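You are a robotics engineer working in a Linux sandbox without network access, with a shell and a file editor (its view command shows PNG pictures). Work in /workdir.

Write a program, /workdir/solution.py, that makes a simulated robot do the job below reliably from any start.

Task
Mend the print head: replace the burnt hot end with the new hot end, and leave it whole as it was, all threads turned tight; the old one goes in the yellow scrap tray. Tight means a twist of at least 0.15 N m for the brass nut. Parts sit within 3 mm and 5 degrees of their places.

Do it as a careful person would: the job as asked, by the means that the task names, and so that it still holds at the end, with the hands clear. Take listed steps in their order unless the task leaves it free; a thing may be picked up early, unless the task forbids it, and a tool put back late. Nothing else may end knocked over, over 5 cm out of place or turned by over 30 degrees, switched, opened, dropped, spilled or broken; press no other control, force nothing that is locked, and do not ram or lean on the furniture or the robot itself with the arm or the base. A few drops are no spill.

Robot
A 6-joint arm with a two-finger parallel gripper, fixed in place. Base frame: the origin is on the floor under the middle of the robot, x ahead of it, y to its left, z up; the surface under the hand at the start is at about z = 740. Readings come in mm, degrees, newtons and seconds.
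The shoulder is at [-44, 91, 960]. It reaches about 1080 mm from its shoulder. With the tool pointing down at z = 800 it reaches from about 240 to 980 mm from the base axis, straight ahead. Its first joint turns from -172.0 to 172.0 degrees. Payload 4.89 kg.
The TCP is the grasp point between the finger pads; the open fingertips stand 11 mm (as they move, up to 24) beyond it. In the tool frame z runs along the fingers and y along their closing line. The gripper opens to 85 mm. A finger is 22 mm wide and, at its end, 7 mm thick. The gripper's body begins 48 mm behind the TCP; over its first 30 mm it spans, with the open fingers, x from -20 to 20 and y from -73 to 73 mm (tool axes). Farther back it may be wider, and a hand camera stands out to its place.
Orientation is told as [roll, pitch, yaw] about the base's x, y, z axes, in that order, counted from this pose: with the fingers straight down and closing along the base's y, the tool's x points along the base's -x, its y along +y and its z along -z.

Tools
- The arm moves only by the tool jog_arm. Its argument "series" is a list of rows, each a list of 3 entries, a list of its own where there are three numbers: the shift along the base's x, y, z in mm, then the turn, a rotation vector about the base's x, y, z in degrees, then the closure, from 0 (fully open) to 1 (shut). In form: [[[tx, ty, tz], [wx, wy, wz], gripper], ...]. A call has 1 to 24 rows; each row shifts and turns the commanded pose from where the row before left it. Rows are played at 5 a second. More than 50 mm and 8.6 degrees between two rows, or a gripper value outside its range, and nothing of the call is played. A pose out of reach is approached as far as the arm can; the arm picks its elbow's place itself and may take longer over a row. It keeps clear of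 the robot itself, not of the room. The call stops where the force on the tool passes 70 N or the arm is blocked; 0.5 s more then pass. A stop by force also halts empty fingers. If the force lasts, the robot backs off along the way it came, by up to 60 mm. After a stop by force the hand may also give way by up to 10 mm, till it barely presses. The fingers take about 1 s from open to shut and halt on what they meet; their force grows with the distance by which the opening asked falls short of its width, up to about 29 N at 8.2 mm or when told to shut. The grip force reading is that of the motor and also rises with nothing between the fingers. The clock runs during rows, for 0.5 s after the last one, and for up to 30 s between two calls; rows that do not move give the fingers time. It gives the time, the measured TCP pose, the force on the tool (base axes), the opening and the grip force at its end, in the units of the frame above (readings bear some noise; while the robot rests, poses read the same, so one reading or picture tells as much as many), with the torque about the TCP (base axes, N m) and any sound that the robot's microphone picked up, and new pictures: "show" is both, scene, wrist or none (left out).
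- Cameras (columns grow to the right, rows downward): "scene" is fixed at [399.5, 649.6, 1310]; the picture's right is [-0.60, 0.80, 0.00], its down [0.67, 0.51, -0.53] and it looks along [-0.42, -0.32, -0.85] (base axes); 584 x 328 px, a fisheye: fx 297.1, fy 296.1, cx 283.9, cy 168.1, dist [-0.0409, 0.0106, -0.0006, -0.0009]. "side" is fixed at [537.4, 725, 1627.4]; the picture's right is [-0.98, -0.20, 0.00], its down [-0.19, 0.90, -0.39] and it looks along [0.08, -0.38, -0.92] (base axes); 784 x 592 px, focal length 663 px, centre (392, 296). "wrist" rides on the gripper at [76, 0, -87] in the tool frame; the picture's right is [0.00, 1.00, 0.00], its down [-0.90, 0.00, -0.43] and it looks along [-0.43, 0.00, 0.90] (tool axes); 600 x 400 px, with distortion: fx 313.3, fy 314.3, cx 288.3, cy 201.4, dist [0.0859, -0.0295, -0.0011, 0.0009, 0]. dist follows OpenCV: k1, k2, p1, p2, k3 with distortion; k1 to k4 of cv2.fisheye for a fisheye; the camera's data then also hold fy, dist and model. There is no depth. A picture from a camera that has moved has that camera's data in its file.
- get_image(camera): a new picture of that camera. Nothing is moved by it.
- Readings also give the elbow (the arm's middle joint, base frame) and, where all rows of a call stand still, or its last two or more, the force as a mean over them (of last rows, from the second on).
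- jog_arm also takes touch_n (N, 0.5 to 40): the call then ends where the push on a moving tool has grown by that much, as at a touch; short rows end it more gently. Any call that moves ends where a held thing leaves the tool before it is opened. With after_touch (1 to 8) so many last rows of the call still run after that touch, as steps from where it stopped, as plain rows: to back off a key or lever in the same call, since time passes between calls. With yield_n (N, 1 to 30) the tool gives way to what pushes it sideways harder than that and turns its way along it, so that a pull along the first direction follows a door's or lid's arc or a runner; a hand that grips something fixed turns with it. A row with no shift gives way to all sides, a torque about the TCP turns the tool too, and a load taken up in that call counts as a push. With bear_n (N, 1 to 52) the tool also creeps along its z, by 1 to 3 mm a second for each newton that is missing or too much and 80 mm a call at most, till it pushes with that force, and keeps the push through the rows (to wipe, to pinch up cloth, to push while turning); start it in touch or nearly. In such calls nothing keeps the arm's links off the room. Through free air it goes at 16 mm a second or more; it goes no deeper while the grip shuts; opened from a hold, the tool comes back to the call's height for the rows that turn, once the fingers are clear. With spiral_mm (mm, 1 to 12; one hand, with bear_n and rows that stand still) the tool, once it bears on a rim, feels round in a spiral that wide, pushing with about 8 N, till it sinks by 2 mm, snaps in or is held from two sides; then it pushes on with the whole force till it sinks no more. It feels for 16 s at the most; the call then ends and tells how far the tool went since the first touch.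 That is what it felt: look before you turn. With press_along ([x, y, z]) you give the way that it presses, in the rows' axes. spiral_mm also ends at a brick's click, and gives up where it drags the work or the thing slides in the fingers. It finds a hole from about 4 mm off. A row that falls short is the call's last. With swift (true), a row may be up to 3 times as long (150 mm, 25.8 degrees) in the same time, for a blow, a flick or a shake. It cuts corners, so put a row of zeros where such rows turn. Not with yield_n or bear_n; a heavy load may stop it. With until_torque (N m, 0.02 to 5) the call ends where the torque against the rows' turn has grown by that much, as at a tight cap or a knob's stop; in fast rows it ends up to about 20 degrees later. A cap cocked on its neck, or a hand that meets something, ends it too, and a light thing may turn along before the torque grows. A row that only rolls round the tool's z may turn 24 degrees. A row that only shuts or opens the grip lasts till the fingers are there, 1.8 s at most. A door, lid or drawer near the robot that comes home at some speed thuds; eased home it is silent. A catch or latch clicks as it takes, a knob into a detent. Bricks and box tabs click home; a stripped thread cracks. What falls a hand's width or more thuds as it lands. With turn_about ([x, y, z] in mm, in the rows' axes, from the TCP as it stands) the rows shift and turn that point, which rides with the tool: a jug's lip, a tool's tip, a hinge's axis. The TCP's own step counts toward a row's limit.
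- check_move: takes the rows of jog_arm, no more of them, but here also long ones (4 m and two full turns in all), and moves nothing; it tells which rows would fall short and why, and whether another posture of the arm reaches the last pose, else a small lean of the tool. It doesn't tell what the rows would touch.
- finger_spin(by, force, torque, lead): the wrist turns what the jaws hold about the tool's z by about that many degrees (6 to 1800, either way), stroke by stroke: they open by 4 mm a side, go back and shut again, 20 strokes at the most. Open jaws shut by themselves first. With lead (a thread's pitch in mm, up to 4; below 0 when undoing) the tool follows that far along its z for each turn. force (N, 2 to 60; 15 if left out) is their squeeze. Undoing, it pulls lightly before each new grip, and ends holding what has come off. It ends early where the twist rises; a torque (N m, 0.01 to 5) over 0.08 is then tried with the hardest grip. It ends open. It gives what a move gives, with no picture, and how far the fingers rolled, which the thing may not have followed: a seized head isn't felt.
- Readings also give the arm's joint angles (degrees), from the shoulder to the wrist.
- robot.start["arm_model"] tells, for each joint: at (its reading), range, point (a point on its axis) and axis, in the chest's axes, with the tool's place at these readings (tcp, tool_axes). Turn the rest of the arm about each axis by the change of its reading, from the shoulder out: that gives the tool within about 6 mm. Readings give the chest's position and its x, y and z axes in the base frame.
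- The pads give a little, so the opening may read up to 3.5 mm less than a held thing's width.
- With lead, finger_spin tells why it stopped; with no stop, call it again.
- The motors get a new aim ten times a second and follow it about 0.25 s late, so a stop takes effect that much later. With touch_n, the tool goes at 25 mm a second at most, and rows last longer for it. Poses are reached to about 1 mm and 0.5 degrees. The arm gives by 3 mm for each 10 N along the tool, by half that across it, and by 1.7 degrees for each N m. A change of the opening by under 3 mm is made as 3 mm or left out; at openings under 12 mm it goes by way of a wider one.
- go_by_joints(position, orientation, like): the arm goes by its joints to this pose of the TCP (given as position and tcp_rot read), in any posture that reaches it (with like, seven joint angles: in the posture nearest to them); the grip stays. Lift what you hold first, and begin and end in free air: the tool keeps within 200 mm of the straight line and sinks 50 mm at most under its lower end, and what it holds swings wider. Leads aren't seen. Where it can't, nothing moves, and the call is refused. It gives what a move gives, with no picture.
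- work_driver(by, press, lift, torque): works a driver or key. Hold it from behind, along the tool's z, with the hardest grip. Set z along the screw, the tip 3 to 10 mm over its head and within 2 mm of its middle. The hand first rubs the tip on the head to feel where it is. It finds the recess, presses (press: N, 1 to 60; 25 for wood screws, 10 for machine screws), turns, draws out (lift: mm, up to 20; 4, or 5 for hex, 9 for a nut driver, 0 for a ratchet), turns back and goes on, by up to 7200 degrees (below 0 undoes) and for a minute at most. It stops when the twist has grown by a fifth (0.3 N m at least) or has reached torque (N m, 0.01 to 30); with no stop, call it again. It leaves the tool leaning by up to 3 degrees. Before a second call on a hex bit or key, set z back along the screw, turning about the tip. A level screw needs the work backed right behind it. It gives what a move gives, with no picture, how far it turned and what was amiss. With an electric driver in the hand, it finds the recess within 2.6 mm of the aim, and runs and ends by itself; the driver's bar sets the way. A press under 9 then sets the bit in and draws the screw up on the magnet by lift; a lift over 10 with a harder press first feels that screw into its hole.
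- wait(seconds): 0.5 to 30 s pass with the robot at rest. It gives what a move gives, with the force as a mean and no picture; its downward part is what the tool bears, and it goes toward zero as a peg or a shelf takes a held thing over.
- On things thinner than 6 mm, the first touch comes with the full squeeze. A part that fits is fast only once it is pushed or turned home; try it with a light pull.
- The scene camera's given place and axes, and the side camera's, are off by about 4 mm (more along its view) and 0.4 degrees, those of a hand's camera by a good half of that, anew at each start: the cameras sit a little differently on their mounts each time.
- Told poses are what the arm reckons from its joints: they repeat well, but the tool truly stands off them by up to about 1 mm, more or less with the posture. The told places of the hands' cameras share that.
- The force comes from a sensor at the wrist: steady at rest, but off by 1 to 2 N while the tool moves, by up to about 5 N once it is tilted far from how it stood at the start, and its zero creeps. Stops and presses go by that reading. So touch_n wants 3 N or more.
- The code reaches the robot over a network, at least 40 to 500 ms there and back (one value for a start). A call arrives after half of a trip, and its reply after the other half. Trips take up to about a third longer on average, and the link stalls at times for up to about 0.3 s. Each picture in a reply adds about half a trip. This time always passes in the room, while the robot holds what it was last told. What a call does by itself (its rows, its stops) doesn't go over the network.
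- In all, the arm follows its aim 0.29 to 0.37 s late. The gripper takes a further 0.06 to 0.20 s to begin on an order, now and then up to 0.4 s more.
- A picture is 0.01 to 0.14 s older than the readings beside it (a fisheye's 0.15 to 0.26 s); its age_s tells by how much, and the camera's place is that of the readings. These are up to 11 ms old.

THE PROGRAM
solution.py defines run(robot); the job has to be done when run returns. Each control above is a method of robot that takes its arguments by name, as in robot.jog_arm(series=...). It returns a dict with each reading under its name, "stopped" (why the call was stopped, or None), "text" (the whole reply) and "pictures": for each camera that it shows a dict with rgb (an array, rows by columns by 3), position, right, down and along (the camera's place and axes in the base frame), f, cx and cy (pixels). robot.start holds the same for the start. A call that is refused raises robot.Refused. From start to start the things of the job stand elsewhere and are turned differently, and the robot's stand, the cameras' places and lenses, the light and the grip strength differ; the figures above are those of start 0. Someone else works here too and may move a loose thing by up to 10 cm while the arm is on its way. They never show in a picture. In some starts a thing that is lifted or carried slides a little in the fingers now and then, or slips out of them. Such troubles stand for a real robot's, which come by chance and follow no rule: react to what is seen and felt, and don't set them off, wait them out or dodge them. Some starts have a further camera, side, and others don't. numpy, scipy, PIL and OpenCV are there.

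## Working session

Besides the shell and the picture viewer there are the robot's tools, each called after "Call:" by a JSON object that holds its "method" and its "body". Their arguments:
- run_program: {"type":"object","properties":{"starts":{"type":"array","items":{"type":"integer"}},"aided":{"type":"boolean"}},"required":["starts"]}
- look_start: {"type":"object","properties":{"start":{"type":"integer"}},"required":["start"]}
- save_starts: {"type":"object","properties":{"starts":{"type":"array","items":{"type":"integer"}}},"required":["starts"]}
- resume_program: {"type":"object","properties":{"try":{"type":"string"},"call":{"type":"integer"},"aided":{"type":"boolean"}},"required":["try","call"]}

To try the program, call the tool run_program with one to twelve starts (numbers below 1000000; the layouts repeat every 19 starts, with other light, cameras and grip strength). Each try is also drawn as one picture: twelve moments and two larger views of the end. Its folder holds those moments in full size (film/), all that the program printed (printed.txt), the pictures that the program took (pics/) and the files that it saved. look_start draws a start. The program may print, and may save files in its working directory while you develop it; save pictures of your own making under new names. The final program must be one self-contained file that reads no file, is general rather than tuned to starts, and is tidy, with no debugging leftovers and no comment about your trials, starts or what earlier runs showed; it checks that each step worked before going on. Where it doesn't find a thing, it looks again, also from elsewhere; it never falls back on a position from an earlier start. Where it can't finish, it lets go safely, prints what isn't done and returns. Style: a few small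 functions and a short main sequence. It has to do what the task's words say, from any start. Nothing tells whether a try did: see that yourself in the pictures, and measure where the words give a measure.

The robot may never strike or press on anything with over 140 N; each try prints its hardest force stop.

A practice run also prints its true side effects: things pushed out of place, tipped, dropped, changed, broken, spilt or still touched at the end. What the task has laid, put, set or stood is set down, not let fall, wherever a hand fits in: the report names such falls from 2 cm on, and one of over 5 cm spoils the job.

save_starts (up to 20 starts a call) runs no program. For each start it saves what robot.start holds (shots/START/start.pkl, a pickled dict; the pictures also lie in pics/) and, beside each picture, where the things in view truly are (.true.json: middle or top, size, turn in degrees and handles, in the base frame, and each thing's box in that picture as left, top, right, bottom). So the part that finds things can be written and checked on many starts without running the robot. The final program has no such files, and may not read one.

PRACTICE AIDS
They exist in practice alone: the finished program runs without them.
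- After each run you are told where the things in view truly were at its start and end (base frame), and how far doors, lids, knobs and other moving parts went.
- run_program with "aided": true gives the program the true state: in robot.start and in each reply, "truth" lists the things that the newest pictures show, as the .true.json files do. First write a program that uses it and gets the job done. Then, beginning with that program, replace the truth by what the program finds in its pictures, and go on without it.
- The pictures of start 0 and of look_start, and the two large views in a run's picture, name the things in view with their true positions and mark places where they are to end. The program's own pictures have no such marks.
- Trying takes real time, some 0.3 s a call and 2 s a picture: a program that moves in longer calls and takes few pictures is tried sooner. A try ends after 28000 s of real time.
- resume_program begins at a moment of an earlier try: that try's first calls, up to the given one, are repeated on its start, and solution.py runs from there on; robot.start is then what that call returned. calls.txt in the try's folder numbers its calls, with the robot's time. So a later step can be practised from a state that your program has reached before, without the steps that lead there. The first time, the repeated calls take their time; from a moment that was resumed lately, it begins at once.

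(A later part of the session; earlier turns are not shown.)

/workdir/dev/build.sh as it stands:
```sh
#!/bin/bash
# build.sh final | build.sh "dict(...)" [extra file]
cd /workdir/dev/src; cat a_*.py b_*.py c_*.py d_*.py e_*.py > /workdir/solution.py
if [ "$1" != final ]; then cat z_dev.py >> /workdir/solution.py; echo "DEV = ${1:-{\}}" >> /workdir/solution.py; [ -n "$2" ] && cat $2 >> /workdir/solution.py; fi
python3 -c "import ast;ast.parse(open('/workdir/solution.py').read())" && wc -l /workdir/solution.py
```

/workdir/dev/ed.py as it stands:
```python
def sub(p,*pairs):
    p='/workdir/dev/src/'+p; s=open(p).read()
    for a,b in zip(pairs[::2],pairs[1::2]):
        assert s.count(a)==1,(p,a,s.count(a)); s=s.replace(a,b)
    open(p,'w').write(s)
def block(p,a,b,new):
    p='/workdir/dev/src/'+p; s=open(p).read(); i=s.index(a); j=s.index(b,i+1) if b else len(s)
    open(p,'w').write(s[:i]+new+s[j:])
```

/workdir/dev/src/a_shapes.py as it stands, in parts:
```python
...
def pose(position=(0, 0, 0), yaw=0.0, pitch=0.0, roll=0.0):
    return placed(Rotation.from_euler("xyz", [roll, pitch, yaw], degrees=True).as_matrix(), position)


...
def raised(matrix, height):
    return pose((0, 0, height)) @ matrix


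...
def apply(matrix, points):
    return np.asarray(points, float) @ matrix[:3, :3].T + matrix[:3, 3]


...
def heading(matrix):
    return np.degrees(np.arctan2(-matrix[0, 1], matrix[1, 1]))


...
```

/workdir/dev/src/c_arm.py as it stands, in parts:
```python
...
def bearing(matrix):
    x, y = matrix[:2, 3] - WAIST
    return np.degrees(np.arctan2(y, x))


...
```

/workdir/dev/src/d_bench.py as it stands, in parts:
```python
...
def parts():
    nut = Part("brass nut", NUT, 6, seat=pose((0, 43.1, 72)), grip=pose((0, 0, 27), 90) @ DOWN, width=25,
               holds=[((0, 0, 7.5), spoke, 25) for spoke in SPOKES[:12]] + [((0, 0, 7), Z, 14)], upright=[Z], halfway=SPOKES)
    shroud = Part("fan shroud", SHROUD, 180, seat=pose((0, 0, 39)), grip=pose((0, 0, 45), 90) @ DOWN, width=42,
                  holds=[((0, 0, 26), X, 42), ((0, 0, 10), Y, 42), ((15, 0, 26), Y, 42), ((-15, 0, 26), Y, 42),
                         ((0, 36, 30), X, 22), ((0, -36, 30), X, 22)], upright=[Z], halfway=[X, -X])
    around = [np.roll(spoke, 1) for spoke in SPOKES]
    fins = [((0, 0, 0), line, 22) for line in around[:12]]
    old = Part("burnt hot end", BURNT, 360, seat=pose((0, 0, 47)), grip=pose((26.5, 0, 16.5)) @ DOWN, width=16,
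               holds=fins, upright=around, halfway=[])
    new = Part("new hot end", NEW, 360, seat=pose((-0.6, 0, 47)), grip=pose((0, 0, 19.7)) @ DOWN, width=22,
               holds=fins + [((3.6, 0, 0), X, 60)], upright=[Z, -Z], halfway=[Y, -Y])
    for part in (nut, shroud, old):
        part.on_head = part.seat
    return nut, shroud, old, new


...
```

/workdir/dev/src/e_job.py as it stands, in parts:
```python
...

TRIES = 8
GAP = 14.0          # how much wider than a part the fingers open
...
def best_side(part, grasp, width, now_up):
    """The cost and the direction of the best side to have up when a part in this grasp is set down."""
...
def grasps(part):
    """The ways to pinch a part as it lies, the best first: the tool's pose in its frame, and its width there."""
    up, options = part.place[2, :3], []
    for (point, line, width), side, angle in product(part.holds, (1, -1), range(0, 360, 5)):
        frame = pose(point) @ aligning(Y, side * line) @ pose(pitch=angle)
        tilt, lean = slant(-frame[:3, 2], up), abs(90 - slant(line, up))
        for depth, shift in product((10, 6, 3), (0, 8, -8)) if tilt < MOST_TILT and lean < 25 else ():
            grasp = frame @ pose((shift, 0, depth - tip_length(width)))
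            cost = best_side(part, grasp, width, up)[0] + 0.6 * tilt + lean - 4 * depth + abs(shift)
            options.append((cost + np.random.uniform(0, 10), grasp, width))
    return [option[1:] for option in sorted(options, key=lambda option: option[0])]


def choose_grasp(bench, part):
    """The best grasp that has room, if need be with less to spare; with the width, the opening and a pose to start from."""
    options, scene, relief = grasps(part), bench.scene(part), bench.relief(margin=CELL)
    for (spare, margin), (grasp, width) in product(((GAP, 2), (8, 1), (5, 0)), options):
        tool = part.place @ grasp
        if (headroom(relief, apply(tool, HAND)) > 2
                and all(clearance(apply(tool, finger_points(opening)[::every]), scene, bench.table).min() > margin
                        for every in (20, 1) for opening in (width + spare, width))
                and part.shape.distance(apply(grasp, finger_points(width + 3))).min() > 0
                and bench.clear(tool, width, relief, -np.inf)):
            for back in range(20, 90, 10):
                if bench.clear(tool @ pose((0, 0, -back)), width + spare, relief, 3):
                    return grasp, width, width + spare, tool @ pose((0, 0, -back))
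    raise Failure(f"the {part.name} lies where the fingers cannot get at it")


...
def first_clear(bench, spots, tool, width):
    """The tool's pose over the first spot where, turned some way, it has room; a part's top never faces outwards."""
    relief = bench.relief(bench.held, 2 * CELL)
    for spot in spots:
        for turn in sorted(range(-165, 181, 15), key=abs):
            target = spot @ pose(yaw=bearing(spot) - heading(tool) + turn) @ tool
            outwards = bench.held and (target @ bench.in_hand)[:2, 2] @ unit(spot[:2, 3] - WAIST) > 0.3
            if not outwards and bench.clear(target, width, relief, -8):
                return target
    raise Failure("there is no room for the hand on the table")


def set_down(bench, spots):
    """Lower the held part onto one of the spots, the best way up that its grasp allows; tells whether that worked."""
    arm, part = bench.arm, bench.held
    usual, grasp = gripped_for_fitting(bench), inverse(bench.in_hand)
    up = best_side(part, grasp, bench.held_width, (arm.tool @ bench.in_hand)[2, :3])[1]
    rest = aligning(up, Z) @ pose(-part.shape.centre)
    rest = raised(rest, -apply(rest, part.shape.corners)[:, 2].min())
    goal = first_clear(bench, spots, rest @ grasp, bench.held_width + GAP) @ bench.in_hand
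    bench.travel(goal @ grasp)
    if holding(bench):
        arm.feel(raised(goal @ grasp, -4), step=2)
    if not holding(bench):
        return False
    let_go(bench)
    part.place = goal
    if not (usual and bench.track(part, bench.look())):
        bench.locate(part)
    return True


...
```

View /workdir/pics/m.png

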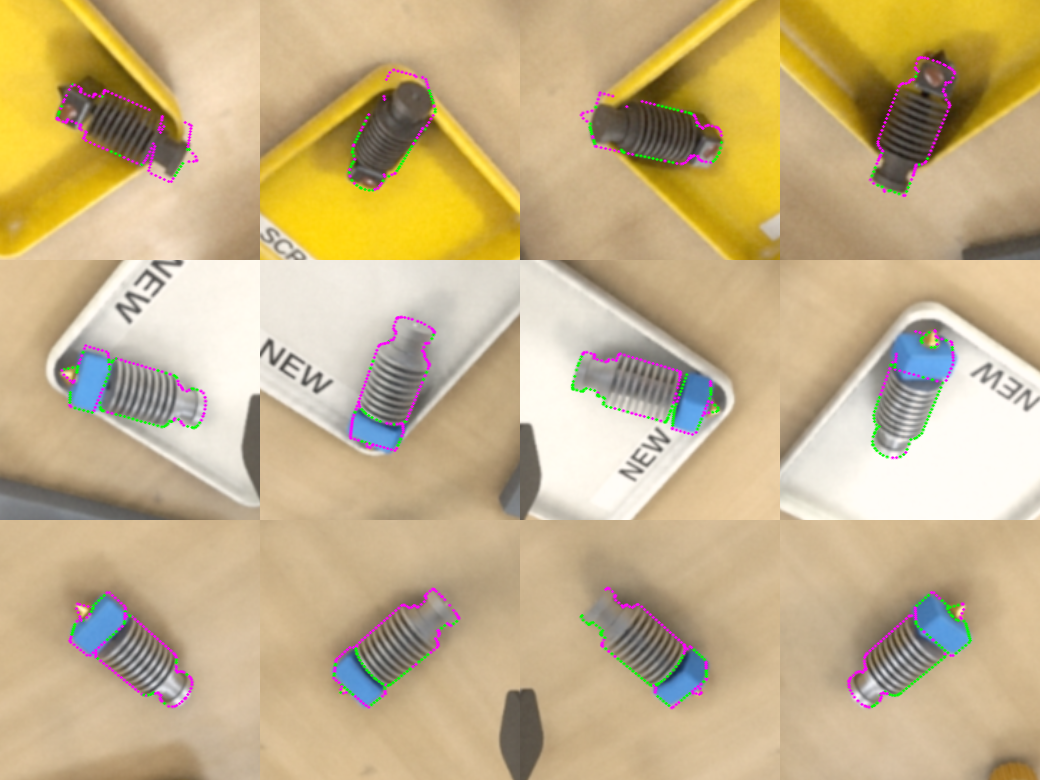

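```bash
cd /workdir/dev; python3 - <<'E'
exec(open('ed.py').read())
sub('e_job.py','pose(yaw=bearing(spot) - heading(tool) + turn)','pose(yaw=bearing(spot) + turn)',
'''    rest = raised(rest, -apply(rest, part.shape.corners)[:, 2].min())
''','''    rest = pose((0, 0, -apply(rest, part.shape.corners)[:, 2].min()), -heading(rest @ part.grip)) @ rest
''','TRIES = 8','TRIES = 12','((GAP, 2), (8, 1), (5, 0))','((GAP, 2), (8, 1), (5, -1))')
sub('d_bench.py','fins = [((0, 0, 0), line, 22) for line in around[:12]]','fins = [((x, 0, 0), line, width) for line in around[:12] for x, width in ((0, 22), (-25, 16))]')
sub('e_job.py','+ lean - 4 * depth + abs(shift)','+ lean - 4 * depth + 1.5 * abs(grasp[:3, 3] - part.shape.centre) @ abs(grasp[:3, 0])')
E
grep -n "abs(grasp" src/e_job.py; cd ../runs; grep -h "hold " 019_*/dev.txt 020_*/dev.txt | python3 -c "
import sys,re,numpy as np
for l in sys.stdin:
    m=re.findall(r'\[([^\]]*)\]',l); a=[np.array(eval(x)) for x in m]
    if np.abs(a[0]).max()>2 or np.abs(a[1]).max()>2.5 or (len(a)>2 and np.abs(a[2]).max()>2.6): print(l.strip()[:130])
"
```

```text
31:            cost = best_side(part, grasp, width, up)[0] + 0.6 * tilt + lean - 4 * depth + 1.5 * abs(grasp[:3, 3] - part.shape.centre) @ abs(grasp[:3, 0])
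39 put_aside.grab.take_hold t290 [530.8, 412.2, 866.8] [0.0, -0.1, 175.2] F [-0.1, -0.2, -0.8] w 24.8
53 put_aside.grab.take_hold t322 [543.5, 371.5, 838.7] [0.2, 0.0, 105.4] F [0.0, -0.3, -0.5] w 42.2
66 scrap.grab.take_hold t351 [569.1, 378.0, 819.1] [0.1, 0.0, 15.2] F [0.2, -0.4, -0.6] w 16.0
85 refit.grab.take_hold t390 [697.2, 269.4, 790.2] [0.3, 0.0, 51.6] F [0.2, -0.5, -0.8] w 22.1
117 refit.grab.take_hold t460 [667.5, 504.1, 800.6] [-0.3, -0.2, 43.4] F [0.1, -0.3, -1.0] w 42.2
134 refit.grab.take_hold t492 [678.6, 451.5, 783.3] [0.5, 0.0, 44.8] F [0.0, -0.3, -1.4] w 24.5
37 put_aside.grab.take_hold t280 [550.6, 463.1, 868.8] [-0.3, 0.1, -172.3] F [-0.4, 0.4, -0.9] w 24.8
50 put_aside.grab.take_hold t307 [571.8, 425.6, 839.1] [0.4, -0.3, 117.8] F [0.1, 0.6, -0.4] w 41.9
63 scrap.grab.take_hold t333 [594.6, 438.1, 819.2] [-0.3, 0.1, 27.4] F [-0.2, 0.3, -0.6] w 16.0
81 refit.grab.take_hold t366 [739.5, 281.9, 790.1] [-0.1, -0.1, 65.5] F [0.0, 0.9, -0.7] w 22.1
97 refit.grab.take_hold t399 [660.3, 582.1, 801.0] [0.0, 0.3, 44.2] F [-0.3, 0.7, -0.9] w 41.9
115 refit.grab.take_hold t427 [708.6, 491.1, 782.0] [0.2, 0.3, 35.6] F [-0.1, 0.4, -0.6] w 24.8
43 put_aside.grab.take_hold t282 [586.2, 606.3, 867.8] [0.1, 0.3, -171.4] F [-0.1, -0.2, -1.5] w 24.8
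59 put_aside.grab.take_hold t316 [613.1, 572.8, 840.1] [-0.2, -0.2, 128.4] F [0.3, 0.2, -1.0] w 42.0
74 scrap.grab.take_hold t348 [633.7, 589.1, 819.5] [-0.2, -0.2, 38.6] F [0.2, -0.2, -1.4] w 16.0
92 refit.grab.take_hold t381 [769.8, 436.5, 791.5] [-0.1, 0.2, 68.8] F [0.4, 0.3, -1.1] w 22.0
112 refit.grab.take_hold t416 [698.1, 300.6, 800.2] [-0.2, -0.1, 25.4] F [-0.1, 0.1, -1.3] w 42.0
131 refit.grab.take_hold t449 [795.4, 273.3, 783.2] [0.4, 0.0, 24.8] F [0.2, -0.6, -1.2] w 24.8
hold brass nut [-2.1, 0.7, 2.0] [0.4, 0.0, -0.1] true yaw -148 t1 err [-1.4, 1.2, -0.7]
hold brass nut [-0.1, 1.1, -1.6] [0.4, 0.0, -0.1] true yaw -148 t1 err [-0.6, -0.8, 2.9]
hold brass nut [-0.2, 0.9, -1.6] [0.4, 0.0, -0.1] true yaw -148 t1 err [-1.0, -0.8, 2.8]
34 put_aside.grab.take_hold t274 [479.6, 502.0, 867.2] [-0.3, -0.1, -172.7] F [0.2, -0.1, -0.8] w 24.8
48 put_aside.grab.take_hold t302 [516.2, 478.7, 839.5] [-0.1, 0.4, 147.5] F [0.5, 0.3, -0.4] w 41.9
61 scrap.grab.take_hold t328 [531.3, 500.8, 818.8] [-0.3, 0.2, 57.4] F [0.5, 0.2, -0.3] w 16.0
80 refit.grab.take_hold t362 [662.9, 376.6, 790.4] [0.1, 0.1, 45.0] F [0.1, -0.3, 0.4] w 22.0
98 refit.grab.take_hold t393 [680.9, 555.6, 801.0] [-0.3, -0.1, 42.1] F [0.1, -0.2, -0.3] w 41.9
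116 refit.grab.take_hold t422 [590.9, 609.0, 782.9] [-0.3, -0.1, 43.9] F [0.3, -0.5, -0.6] w 24.8
36 put_aside.grab.take_hold t277 [578.8, 460.2, 870.1] [-0.2, -0.1, 179.3] F [-0.7, -0.4, -1.2] w 24.8
50 put_aside.grab.take_hold t304 [615.8, 437.4, 839.2] [0.0, 0.3, 149.4] F [-0.4, -0.2, -0.7] w 42.0
64 scrap.grab.take_hold t331 [629.0, 460.1, 818.5] [0.4, 0.0, 59.4] F [-0.4, -0.2, -1.1] w 16.1
100 refit.grab.take_hold t404 [780.2, 328.5, 790.0] [-0.2, 0.2, 52.4] F [-0.6, 0.1, -1.0] w 22.0
115 refit.grab.take_hold t429 [740.5, 506.5, 799.6] [-0.3, -0.1, 36.9] F [-0.4, -0.1, -0.8] w 42.0
134 refit.grab.take_hold t459 [691.4, 567.0, 781.9] [-0.1, -0.2, 49.4] F [-0.8, -0.4, -0.8] w 24.5
42 put_aside.grab.take_hold t278 [570.7, 534.4, 868.8] [0.0, 0.3, -169.7] F [-0.8, -0.4, -1.1] w 24.8
67 put_aside.grab.take_hold t332 [740.2, 465.5, 781.7] [0.0, 0.0, 32.7] F [0.1, -0.6, -1.3] w 24.8
82 put_aside.grab.take_hold t359 [610.9, 520.9, 839.8] [0.0, -0.6, 160.7] F [-0.4, -0.3, -1.5] w 42.0
95 scrap.grab.take_hold t385 [619.8, 545.6, 818.7] [-0.1, 0.0, 70.7] F [-0.5, -0.2, -2.7] w 16.0
113 refit.grab.take_hold t420 [646.9, 287.9, 790.2] [-0.5, -0.1, 54.2] F [-0.2, -0.5, -1.1] w 22.0
132 refit.grab.take_hold t456 [514.6, 685.3, 801.6] [0.3, 0.1, 56.0] F [-0.9, 0.3, -1.7] w 42.0
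155 refit.grab.take_hold t507 [461.9, 720.1, 800.7] [0.1, -34.9, 118.3] F [-1.5, -0.5, -2.1] w 42.0
180 refit.grab.take_hold t573 [536.4, 684.8, 788.5] [0.3, 0.0, 130.6] F [-0.3, -0.5, -1.3] w 42.0
206 refit.grab.take_hold t639 [546.7, 682.5, 809.1] [-0.4, -35.1, 160.0] F [-2.7, -0.2, -2.1] w 42.0
228 refit.grab.take_hold t690 [551.3, 675.6, 800.5] [-0.3, -45.2, -22.6] F [3.1, -0.2, -1.8] w 42.0
253 refit.grab.take_hold t748 [515.8, 701.4, 818.7] [0.1, -34.8, -35.2] F [0.8, -0.6, -0.8] w 42.0
280 refit.grab.take_hold t813 [536.5, 689.5, 801.1] [0.1, 0.1, 70.0] F [-0.5, -1.1, -1.2] w 42.0
300 refit.grab.take_hold t844 [765.7, 456.0, 782.6] [0.2, -0.3, 33.0] F [-0.5, -0.3, -1.1] w 24.8
34 put_aside.grab.take_hold t257 [586.8, 570.7, 867.0] [-0.6, 0.3, 171.1] F [0.2, -0.2, 0.4] w 25.0
46 put_aside.grab.take_hold t284 [628.8, 565.0, 841.2] [0.1, -0.2, 171.1] F [-0.4, -0.3, -0.5] w 42.1
59 scrap.grab.take_hold t309 [633.0, 591.0, 820.7] [-0.2, 0.1, 81.3] F [0.3, -0.2, 0.1] w 16.0
98 refit.grab.take_hold t389 [693.6, 326.8, 791.5] [0.2, -0.1, 56.7] F [0.1, 0.1, -0.1] w 21.8
115 refit.grab.take_hold t420 [535.8, 702.8, 802.0] [0.2, -0.1, 55.8] F [0.1, -0.4, 0.3] w 42.1
134 refit.grab.take_hold t450 [769.7, 465.9, 783.1] [0.0, -0.3, 37.9] F [-0.9, -1.0, -1.1] w 25.0
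39 put_aside.grab.take_hold t300 [586.5, 404.9, 866.9] [-0.3, 0.1, 172.4] F [0.1, 0.2, -0.2] w 24.7
52 put_aside.grab.take_hold t330 [631.1, 399.4, 837.6] [-0.3, -0.1, 172.4] F [0.1, 0.5, -0.2] w 42.1
66 scrap.grab.take_hold t360 [634.2, 425.1, 818.3] [-0.1, -0.3, 82.4] F [0.3, 0.2, -0.3] w 16.1
86 refit.grab.take_hold t400 [822.7, 304.4, 788.7] [-0.1, 0.0, 64.9] F [0.6, 0.4, -0.4] w 22.1
109 refit.grab.take_hold t437 [778.8, 458.7, 799.1] [0.5, 0.3, 32.5] F [0.5, 0.0, -0.4] w 42.1
127 refit.grab.take_hold t472 [707.0, 537.9, 781.5] [-0.1, -0.3, 29.0] F [0.2, 0.0, -0.4] w 24.4
38 put_aside.grab.take_hold t281 [560.5, 375.4, 864.5] [0.4, -0.3, 178.1] F [-0.5, -0.2, -0.7] w 25.0
64 put_aside.grab.take_hold t337 [709.1, 393.3, 782.4] [-0.2, 0.3, 42.3] F [0.1, 0.4, -0.5] w 25.0
105 put_aside.grab.take_hold t417 [575.5, 334.5, 838.6] [-0.1, 0.1, 108.4] F [0.0, 0.0, -1.3] w 41.9
120 scrap.grab.take_hold t444 [601.3, 343.0, 818.9] [0.2, 0.1, 18.2] F [0.1, 0.0, -1.0] w 16.0
146 scrap.grab.take_hold t500 [555.1, 439.1, 787.5] [6.8, 2.8, 85.8] F [0.0, 0.1, -0.5] w 21.8
203 refit.grab.take_hold t614 [740.8, 217.5, 789.8] [-0.1, 0.4, 54.5] F [-0.4, 0.4, -1.1] w 22.1
218 refit.grab.take_hold t640 [677.2, 490.8, 799.1] [-0.1, -0.3, 38.4] F [0.0, 0.4, -1.0] w 41.9
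237 refit.grab.take_hold t668 [716.9, 393.8, 781.8] [0.1, 0.0, 32.4] F [0.3, -0.1, -0.1] w 24.3
262 refit.grab.take_hold t721 [653.1, 450.0, 781.6] [-0.2, 0.0, 31.2] F [0.0, 0.2, -0.9] w 25.0
37 put_aside.grab.take_hold t263 [500.8, 508.8, 866.4] [-0.6, 0.0, 151.7] F [0.5, 0.0, -0.2] w 24.8
61 put_aside.grab.take_hold t320 [553.6, 566.9, 783.5] [-0.3, 0.2, -115.7] F [-0.1, -0.5, -0.2] w 24.8
90 put_aside.grab.take_hold t391 [538.1, 489.6, 839.2] [0.2, -0.1, 151.6] F [0.0, 0.2, -0.2] w 42.0
105 scrap.grab.take_hold t423 [550.4, 512.9, 818.8] [0.0, 0.2, 61.7] F [0.0, 0.6, -0.4] w 16.0
131 scrap.grab.take_hold t480 [450.5, 595.4, 783.1] [0.2, 0.0, -32.4] F [-0.6, 0.1, -0.3] w 22.0
174 refit.grab.take_hold t597 [704.9, 380.8, 796.6] [-14.7, 0.4, 37.5] F [-1.3, -0.2, 0.6] w 21.6
198 refit.grab.take_hold t661 [678.8, 421.0, 796.9] [14.6, 0.2, 62.1] F [0.7, 0.3, -1.2] w 21.6
222 refit.grab.take_hold t732 [573.2, 678.7, 795.0] [-0.2, -45.0, 144.5] F [2.6, 1.5, -2.8] w 60.3
246 refit.grab.take_hold t803 [557.1, 691.5, 784.1] [0.2, 0.0, 40.7] F [-0.3, 0.2, 0.1] w 22.0
271 refit.grab.take_hold t869 [551.3, 692.9, 778.4] [-0.1, 0.2, 144.1] F [-0.7, 0.2, -0.2] w 60.3
298 refit.grab.take_hold t940 [554.2, 689.0, 786.1] [-0.1, -0.4, 142.9] F [0.0, 0.4, -0.2] w 22.0
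319 refit.grab.take_hold t976 [713.5, 543.3, 800.5] [0.4, 0.4, 39.5] F [-0.6, 0.5, -0.3] w 42.0
346 refit.grab.take_hold t1042 [633.6, 543.3, 800.3] [0.3, -0.1, -177.8] F [-0.1, -0.1, 0.1] w 42.0
363 refit.grab.take_hold t1074 [617.9, 621.4, 782.4] [-0.4, 0.1, 52.4] F [-0.8, 0.3, 0.3] w 24.4
69 put_aside.grab.take_hold t397 [541.9, 566.6, 867.2] [-0.2, 0.2, -159.6] F [-0.4, -0.3, -0.6] w 24.7
85 put_aside.grab.take_hold t431 [585.3, 562.6, 839.3] [-0.2, 0.2, 174.9] F [0.1, 0.3, -0.6] w 42.0
109 put_aside.grab.take_hold t488 [493.7, 514.3, 804.1] [0.3, -17.5, 174.4] F [-0.1, -0.5, -1.2] w 42.0
165 scrap.grab.take_hold t602 [586.6, 588.4, 818.9] [-0.4, 0.3, 84.5] F [0.1, -0.2, -0.9] w 16.1
185 refit.grab.take_hold t638 [731.0, 396.3, 791.0] [0.2, 0.3, 40.5] F [0.2, 0.0, -1.1] w 22.1
199 refit.grab.take_hold t664 [584.2, 392.6, 787.9] [-0.1, 0.1, 21.4] F [-0.6, 0.1, -0.6] w 42.0
222 refit.grab.take_hold t714 [609.7, 416.4, 799.9] [0.1, 45.0, 26.6] F [2.2, -1.4, -1.2] w 42.0
245 refit.grab.take_hold t772 [555.2, 413.9, 818.9] [-0.1, -40.0, -52.9] F [2.6, -0.1, -1.2] w 42.0
271 refit.grab.take_hold t832 [566.7, 427.2, 799.1] [0.0, -0.2, 97.5] F [-0.2, 0.4, -1.0] w 22.1
294 refit.grab.take_hold t886 [601.7, 413.7, 798.9] [-0.2, 0.1, 36.8] F [-0.2, 0.3, -0.8] w 22.1
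317 refit.grab.take_hold t939 [601.5, 412.9, 798.3] [-0.2, -0.1, 37.1] F [-0.4, -0.1, -0.9] w 22.1
340 refit.grab.take_hold t989 [603.9, 412.3, 798.6] [0.4, -0.1, -143.3] F [0.3, 0.2, -0.9] w 22.1
365 refit.grab.take_hold t1055 [558.3, 424.0, 799.2] [0.0, -0.3, 111.8] F [0.0, -0.2, -0.9] w 21.6
35 put_aside.grab.take_hold t273 [609.4, 462.1, 869.1] [0.3, 0.2, -177.8] F [0.5, -0.2, -0.7] w 24.8
48 put_aside.grab.take_hold t300 [625.5, 421.3, 840.4] [-0.2, 0.0, 112.2] F [0.6, 0.4, -1.1] w 41.9
64 scrap.grab.take_hold t328 [649.5, 432.2, 819.6] [-0.4, -0.3, 22.4] F [0.1, 0.4, -0.8] w 16.0
65 put_aside.grab.take_hold t438 [635.6, 480.4, 868.1] [0.3, 0.7, -176.3] F [0.6, -0.2, -0.6] w 24.3
78 put_aside.grab.take_hold t464 [668.1, 453.5, 840.4] [0.3, 0.1, 140.7] F [0.8, -0.1, -1.2] w 42.2
121 scrap.grab.take_hold t546 [684.9, 473.9, 820.6] [0.2, -0.2, 50.8] F [0.8, -0.1, -0.7] w 16.0
165 refit.grab.take_hold t629 [796.9, 338.5, 791.8] [-0.3, 0.2, 38.1] F [0.2, -0.7, -1.1] w 22.0
hold new hot end [0.8, 0.6, -0.8] [-0.2, -0.3, 0.1] true yaw 51 t0 err [-0.4, -0.4, 2.9]
226 refit.grab.take_hold t742 [709.8, 282.1, 801.7] [0.2, 0.3, 41.6] F [0.2, -0.5, -1.2] w 42.2
hold fan shroud [0.2, 0.2, -0.7] [0.5, -0.0, -0.2] true yaw 51 t0 err [0.2, -0.1, 3.1]
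245 refit.grab.take_hold t770 [639.7, 617.9, 783.7] [0.3, 0.4, 46.4] F [0.1, -0.9, -1.4] w 24.3
39 put_aside.grab.take_hold t283 [438.7, 526.6, 869.2] [-0.3, 0.2, -165.7] F [0.2, 0.7, -0.5] w 24.7
79 put_aside.grab.take_hold t366 [457.2, 487.6, 839.7] [0.2, -0.1, 114.0] F [-0.4, 0.0, -0.4] w 42.2
93 scrap.grab.take_hold t394 [481.4, 498.2, 820.1] [0.1, -0.2, 24.3] F [0.1, 0.4, 0.0] w 16.0
111 refit.grab.take_hold t428 [607.7, 376.3, 790.0] [0.0, -0.2, 25.1] F [-0.1, 0.1, -0.7] w 22.0
135 refit.grab.take_hold t486 [604.3, 384.1, 794.3] [-0.2, 55.1, 115.8] F [2.2, 0.3, -3.5] w 60.4
162 refit.grab.take_hold t545 [693.1, 542.9, 785.9] [0.3, 0.1, -54.0] F [0.1, 0.2, -0.4] w 22.0
hold new hot end [2.1, -0.8, -1.1] [0.2, -0.2, 0.2] true yaw -156 t179 err [-0.5, -1.2, 0.6]
hold new hot end [2.1, -0.6, -0.7] [0.3, -0.2, 0.1] true yaw -155 t179 err [-0.5, -0.4, 1.0]
180 refit.grab.take_hold t579 [547.5, 646.3, 800.1] [0.0, -0.2, 53.6] F [-0.3, 0.4, -0.5] w 42.2
204 refit.grab.take_hold t638 [489.4, 580.9, 823.6] [23.4, 25.5, -168.5] F [1.7, 2.1, -2.3] w 42.2
231 refit.grab.take_hold t696 [542.0, 647.7, 800.4] [0.2, -0.2, -37.3] F [0.2, 0.0, -0.3] w 42.2
255 refit.grab.take_hold t759 [587.8, 515.2, 800.8] [0.0, -39.7, -171.1] F [-2.1, -2.0, 1.5] w 42.2
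279 refit.grab.take_hold t823 [516.5, 668.0, 819.8] [0.1, -45.0, -36.0] F [2.1, 1.3, -2.7] w 42.2
303 refit.grab.take_hold t884 [525.6, 616.6, 799.5] [0.4, 0.0, 53.1] F [0.0, -0.1, -0.3] w 22.0
327 refit.grab.take_hold t938 [542.8, 646.7, 793.4] [0.1, 0.0, 53.4] F [0.1, -0.1, -0.5] w 42.2
351 refit.grab.take_hold t993 [564.1, 677.0, 799.4] [0.1, -0.1, 53.7] F [-0.5, 0.0, -0.5] w 22.0
```

```bash
cd /workdir/dev; python3 - <<'E'
exec(open('ed.py').read())
sub('e_job.py','''            cost = best_side(part, grasp, width, up)[0] + 0.6 * tilt + lean - 4 * depth + 1.5 * abs(grasp[:3, 3] - part.shape.centre) @ abs(grasp[:3, 0])
''','''            off_centre = abs(shift) + np.linalg.norm(point - part.shape.centre)
            cost = best_side(part, grasp, width, up)[0] + 0.6 * tilt + lean + off_centre - 4 * depth
''')
E
./build.sh "dict(drop=0.6, most=1, parts='brass fan burnt new', seed=2)"
```

```text
1382 /workdir/solution.py
```

Call:
{"method": "run_program", "body": {"starts": [2,3,7,9,10,11,12,14], "aided": true}}

```text
start 2: the program ran to its end; ended at 1499 s after 524 calls; force stops 0; side effects: none; picture: runs/021_start2/film.png
truly, at the start (base frame, mm): spare print head middle [584.0, 551.0, 780.0], turned 175.0 degrees; new hot end middle [734.0, 400.0, 755.0], turned 130.0 degrees; fan shroud middle [585.0, 563.0, 795.0], turned 175.0 degrees; brass nut middle [542.0, 567.0, 819.0], turned 175.0 degrees; burnt hot end middle [586.0, 567.0, 787.0], turned 175.0 degrees; yellow scrap tray top [432.0, 703.0, 744.0], turned 144.0 degrees; yellow t-shirt middle [231.0, 870.0, 771.0], its own corners (two of the hem, then the upper outer ends) [[188.0, 866.0, 742.0], [236.0, 900.0, 741.0], [269.0, 954.0, 741.0], [223.0, 810.0,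 741.0]], the middle of its top edge [282.0, 898.0, 762.0], 20% lying open
truly, at the end (base frame, mm): spare print head middle [584.0, 549.0, 780.0], turned 175.0 degrees; new hot end middle [573.0, 395.0, 751.0], turned -7.0 degrees; fan shroud middle [741.0, 533.0, 756.0], turned -114.0 degrees; brass nut middle [795.0, 251.0, 752.0], turned -56.0 degrees; burnt hot end middle [432.0, 703.0, 755.0], turned 152.0 degrees; yellow scrap tray top [432.0, 703.0, 744.0], turned 144.0 degrees; leaflet middle [393.0, 329.0, 873.0], turned 133.0 degrees; spares tray middle [740.0, 405.0, 746.0], turned 130.0 degrees; yellow scrap tray middle [432.0, 703.0, 752.0], turned 144.0 degrees
The print head is not mended: the new hot end is not fitted
t 1499 cpu 158 pics 112 drop@41 drop@91 drop@141 drop@188 spiral new spiral new spiral new spiral new spiral new spiral new spiral new spiral new spiral new

start 3: the program ran to its end; ended at 1628 s after 560 calls; force stops 0; side effects: none; picture: runs/021_start3/film.png
truly, at the start (base frame, mm): spare print head middle [615.0, 417.0, 780.0], turned 112.0 degrees; new hot end middle [780.0, 335.0, 755.0], turned 139.0 degrees; fan shroud middle [626.0, 422.0, 795.0], turned 112.0 degrees; brass nut middle [610.0, 462.0, 819.0], turned 112.0 degrees; burnt hot end middle [630.0, 423.0, 787.0], turned 112.0 degrees; yellow scrap tray top [492.0, 603.0, 744.0], turned 137.0 degrees; leaflet middle [417.0, 280.0, 873.0], turned 135.0 degrees; yellow scrap tray middle [492.0, 603.0, 752.0], turned 137.0 degrees; spares tray middle [785.0, 341.0, 746.0], turned 139.0 degrees
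truly, at the end (base frame, mm): spare print head middle [615.0, 417.0, 780.0], turned 113.0 degrees; new hot end middle [629.0, 424.0, 787.0], turned -68.0 degrees; fan shroud middle [626.0, 423.0, 795.0], turned 113.0 degrees; brass nut middle [609.0, 462.0, 819.0], turned -144.0 degrees; burnt hot end middle [487.0, 606.0, 755.0], turned 146.0 degrees; yellow scrap tray top [488.0, 606.0, 744.0], turned 139.0 degrees; yellow scrap tray middle [488.0, 606.0, 752.0], turned 139.0 degrees; leaflet middle [417.0, 280.0, 873.0], turned 135.0 degrees; spares tray middle [786.0, 341.0, 746.0], turned 139.0 degrees
t 1628 cpu 165 pics 128 drop@40 drop@106 drop@193 drop@260 moved yellow scrap tray@317 drop@372

start 7: the program ran to its end; ended at 754 s after 210 calls; force stops 0; side effects: none; picture: runs/021_start7/film.png
truly, at the start (base frame, mm): spare print head middle [446.0, 483.0, 780.0], turned 114.0 degrees; new hot end middle [610.0, 379.0, 755.0], turned 114.0 degrees; fan shroud middle [457.0, 488.0, 795.0], turned 114.0 degrees; brass nut middle [439.0, 527.0, 819.0], turned 114.0 degrees; burnt hot end middle [460.0, 490.0, 787.0], turned 114.0 degrees; yellow scrap tray top [355.0, 654.0, 744.0], turned 137.0 degrees; leaflet middle [267.0, 297.0, 873.0], turned 131.0 degrees; spares tray middle [618.0, 383.0, 746.0], turned 114.0 degrees
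truly, at the end (base frame, mm): spare print head middle [446.0, 483.0, 780.0], turned 114.0 degrees; new hot end middle [460.0, 490.0, 787.0], turned 115.0 degrees; fan shroud middle [456.0, 488.0, 795.0], turned 114.0 degrees; brass nut middle [439.0, 527.0, 819.0], turned -9.0 degrees; burnt hot end middle [333.0, 652.0, 755.0], turned -24.0 degrees; yellow scrap tray top [355.0, 654.0, 744.0], turned 137.0 degrees; yellow scrap tray middle [355.0, 654.0, 752.0], turned 137.0 degrees; leaflet middle [267.0, 297.0, 873.0], turned 131.0 degrees; spares tray middle [618.0, 383.0, 746.0], turned 114.0 degrees
t 754 cpu 31 pics 50 drop@51 drop@93 spiral new drop@161

start 9: the program ran to its end; ended at 1209 s after 349 calls; force stops 0; side effects: none; picture: runs/021_start9/film.png
truly, at the start (base frame, mm): spare print head middle [639.0, 518.0, 780.0], turned 91.0 degrees; new hot end middle [693.0, 319.0, 755.0], turned 129.0 degrees; fan shroud middle [651.0, 519.0, 795.0], turned 91.0 degrees; brass nut middle [650.0, 562.0, 819.0], turned 91.0 degrees; burnt hot end middle [654.0, 519.0, 787.0], turned 91.0 degrees; yellow scrap tray top [436.0, 626.0, 744.0], turned 130.0 degrees; yellow t-shirt middle [231.0, 800.0, 771.0], its own corners (two of the hem, then the upper outer ends) [[188.0, 795.0, 742.0], [236.0, 829.0, 741.0], [269.0, 883.0, 741.0], [223.0, 740.0, 741.0]], the middle of its top edge [282.0, 828.0, 762.0], 20% lying open; yellow scrap tray middle [436.0, 626.0, 752.0], turned 130.0 degrees
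truly, at the end (base frame, mm): spare print head middle [639.0, 517.0, 780.0], turned 91.0 degrees; new hot end middle [655.0, 517.0, 787.0], turned 90.0 degrees; fan shroud middle [651.0, 517.0, 795.0], turned 91.0 degrees; brass nut middle [651.0, 560.0, 819.0], turned -6.0 degrees; burnt hot end middle [447.0, 621.0, 755.0], turned -77.0 degrees; yellow scrap tray top [436.0, 626.0, 744.0], turned 130.0 degrees; yellow scrap tray middle [436.0, 626.0, 752.0], turned 130.0 degrees; spares tray middle [700.0, 324.0, 746.0], turned 129.0 degrees; leaflet middle [395.0, 264.0, 873.0], turned 132.0 degrees
t 1208 cpu 85 pics 80 drop@39 drop@89 drop@144 drop@170 drop@210 spiral fan drop@304

start 10: the program ran to its end; ended at 1524 s after 582 calls; force stops 0; side effects: none; picture: runs/021_start10/film.png
truly, at the start (base frame, mm): spare print head middle [651.0, 415.0, 780.0], turned 166.0 degrees; new hot end middle [788.0, 271.0, 755.0], turned 125.0 degrees; fan shroud middle [654.0, 426.0, 795.0], turned 166.0 degrees; brass nut middle [612.0, 437.0, 819.0], turned 166.0 degrees; burnt hot end middle [654.0, 430.0, 787.0], turned 166.0 degrees; yellow scrap tray top [498.0, 547.0, 744.0], turned 170.0 degrees; leaflet middle [471.0, 198.0, 873.0], turned 137.0 degrees
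truly, at the end (base frame, mm): spare print head middle [651.0, 415.0, 780.0], turned 166.0 degrees; new hot end middle [654.0, 430.0, 787.0], turned 166.0 degrees; fan shroud middle [653.0, 426.0, 795.0], turned -14.0 degrees; brass nut middle [689.0, 571.0, 752.0], turned 51.0 degrees; burnt hot end middle [497.0, 547.0, 755.0], turned 143.0 degrees; yellow scrap tray top [498.0, 547.0, 744.0], turned 170.0 degrees; yellow scrap tray middle [498.0, 547.0, 752.0], turned 170.0 degrees; spares tray middle [794.0, 276.0, 746.0], turned 125.0 degrees; leaflet middle [471.0, 198.0, 873.0], turned 137.0 degrees; yellow t-shirt middle [302.0, 729.0, 771.0], its own corners (two of the hem, then the upper outer ends) [[258.0, 725.0, 742.0], [307.0, 758.0, 741.0], [340.0, 812.0, 741.0], [294.0, 669.0, 741.0]], the middle of its top edge [352.0, 757.0, 762.0], 20% lying open
The print head is not mended: the brass nut is not fitted
t 1524 cpu 172 pics 128 drop@43 drop@93 drop@164 drop@210 drop@327

start 11: the program ran to its end; ended at 1083 s after 342 calls; force stops 0; side effects: none; picture: runs/021_start11/film.png
truly, at the start (base frame, mm): spare print head middle [692.0, 631.0, 780.0], turned 136.0 degrees; new hot end middle [722.0, 422.0, 755.0], turned 142.0 degrees; fan shroud middle [700.0, 639.0, 795.0], turned 136.0 degrees; brass nut middle [669.0, 669.0, 819.0], turned 136.0 degrees; burnt hot end middle [703.0, 642.0, 787.0], turned 136.0 degrees; yellow scrap tray top [490.0, 724.0, 744.0], turned 122.0 degrees; leaflet middle [417.0, 372.0, 873.0], turned 139.0 degrees
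truly, at the end (base frame, mm): spare print head middle [692.0, 631.0, 780.0], turned 136.0 degrees; new hot end middle [722.0, 422.0, 755.0], turned 142.0 degrees; fan shroud middle [527.0, 590.0, 756.0], turned 51.0 degrees; brass nut middle [575.0, 517.0, 752.0], turned -88.0 degrees; burnt hot end middle [703.0, 642.0, 787.0], turned 136.0 degrees; yellow scrap tray top [490.0, 724.0, 744.0], turned 122.0 degrees; leaflet middle [464.0, 408.0, 873.0], turned 139.0 degrees; yellow scrap tray middle [490.0, 724.0, 752.0], turned 122.0 degrees; spares tray middle [727.0, 428.0, 746.0], turned 142.0 degrees
The print head is not mended: the burnt hot end is not in the scrap tray
t 1082 cpu 125 pics 100 drop@37 slip@64 moved leaflet@126 moved leaflet@137 moved leaflet@143 moved leaflet@154 moved leaflet@162 moved leaflet@173 moved leaflet@200 moved leaflet@219 moved leaflet@238 moved leaflet@257 moved leaflet@295

start 12: the program ran to its end; ended at 779 s after 82 calls; force stops 0; side effects: none; picture: runs/021_start12/film.png
truly, at the start (base frame, mm): spare print head middle [543.0, 443.0, 780.0], turned 103.0 degrees; new hot end middle [697.0, 321.0, 755.0], turned 135.0 degrees; fan shroud middle [555.0, 446.0, 795.0], turned 103.0 degrees; brass nut middle [545.0, 488.0, 819.0], turned 103.0 degrees; burnt hot end middle [558.0, 447.0, 787.0], turned 103.0 degrees; yellow scrap tray top [416.0, 589.0, 744.0], turned 135.0 degrees; leaflet middle [364.0, 301.0, 873.0], turned 138.0 degrees; spares tray middle [703.0, 327.0, 746.0], turned 135.0 degrees
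truly, at the end (base frame, mm): spare print head middle [543.0, 443.0, 780.0], turned 103.0 degrees; new hot end middle [697.0, 321.0, 755.0], turned 135.0 degrees; fan shroud middle [554.0, 446.0, 795.0], turned 103.0 degrees; brass nut middle [545.0, 488.0, 825.0], turned 7.0 degrees; burnt hot end middle [558.0, 447.0, 787.0], turned 103.0 degrees; yellow scrap tray top [416.0, 589.0, 744.0], turned 135.0 degrees; yellow scrap tray middle [416.0, 589.0, 752.0], turned 135.0 degrees; leaflet middle [364.0, 301.0, 873.0], turned 138.0 degrees; spares tray middle [703.0, 327.0, 746.0], turned 135.0 degrees
The print head is not mended: the nut did not come off
t 779 cpu 13 pics 15 drop@36

start 14: the program ran to its end; ended at 1471 s after 514 calls; force stops 0; side effects: none; picture: runs/021_start14/film.png
truly, at the start (base frame, mm): spare print head middle [560.0, 420.0, 780.0], turned 118.0 degrees; new hot end middle [740.0, 287.0, 755.0], turned 153.0 degrees; fan shroud middle [571.0, 426.0, 795.0], turned 118.0 degrees; brass nut middle [551.0, 464.0, 819.0], turned 118.0 degrees; burnt hot end middle [574.0, 428.0, 787.0], turned 118.0 degrees; yellow scrap tray top [448.0, 564.0, 744.0], turned 153.0 degrees; leaflet middle [396.0, 255.0, 873.0], turned 136.0 degrees; yellow scrap tray middle [448.0, 564.0, 752.0], turned 153.0 degrees; yellow t-shirt middle [266.0, 764.0, 771.0], its own corners (two of the hem, then the upper outer ends) [[223.0, 760.0, 742.0], [271.0, 794.0, 741.0], [304.0, 848.0, 741.0], [258.0, 704.0, 741.0]], the middle of its top edge [317.0, 793.0, 762.0], 20% lying open
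truly, at the end (base frame, mm): spare print head middle [560.0, 420.0, 780.0], turned 118.0 degrees; new hot end middle [574.0, 428.0, 787.0], turned -62.0 degrees; fan shroud middle [570.0, 427.0, 795.0], turned 118.0 degrees; brass nut middle [550.0, 464.0, 819.0], turned -7.0 degrees; burnt hot end middle [447.0, 564.0, 755.0], turned 146.0 degrees; yellow scrap tray top [448.0, 564.0, 744.0], turned 153.0 degrees; yellow scrap tray middle [448.0, 564.0, 752.0], turned 153.0 degrees; leaflet middle [396.0, 255.0, 873.0], turned 136.0 degrees; spares tray middle [744.0, 294.0, 746.0], turned 153.0 degrees
t 1471 cpu 152 pics 121 drop@41 drop@132 slip@159 drop@226 drop@467
```

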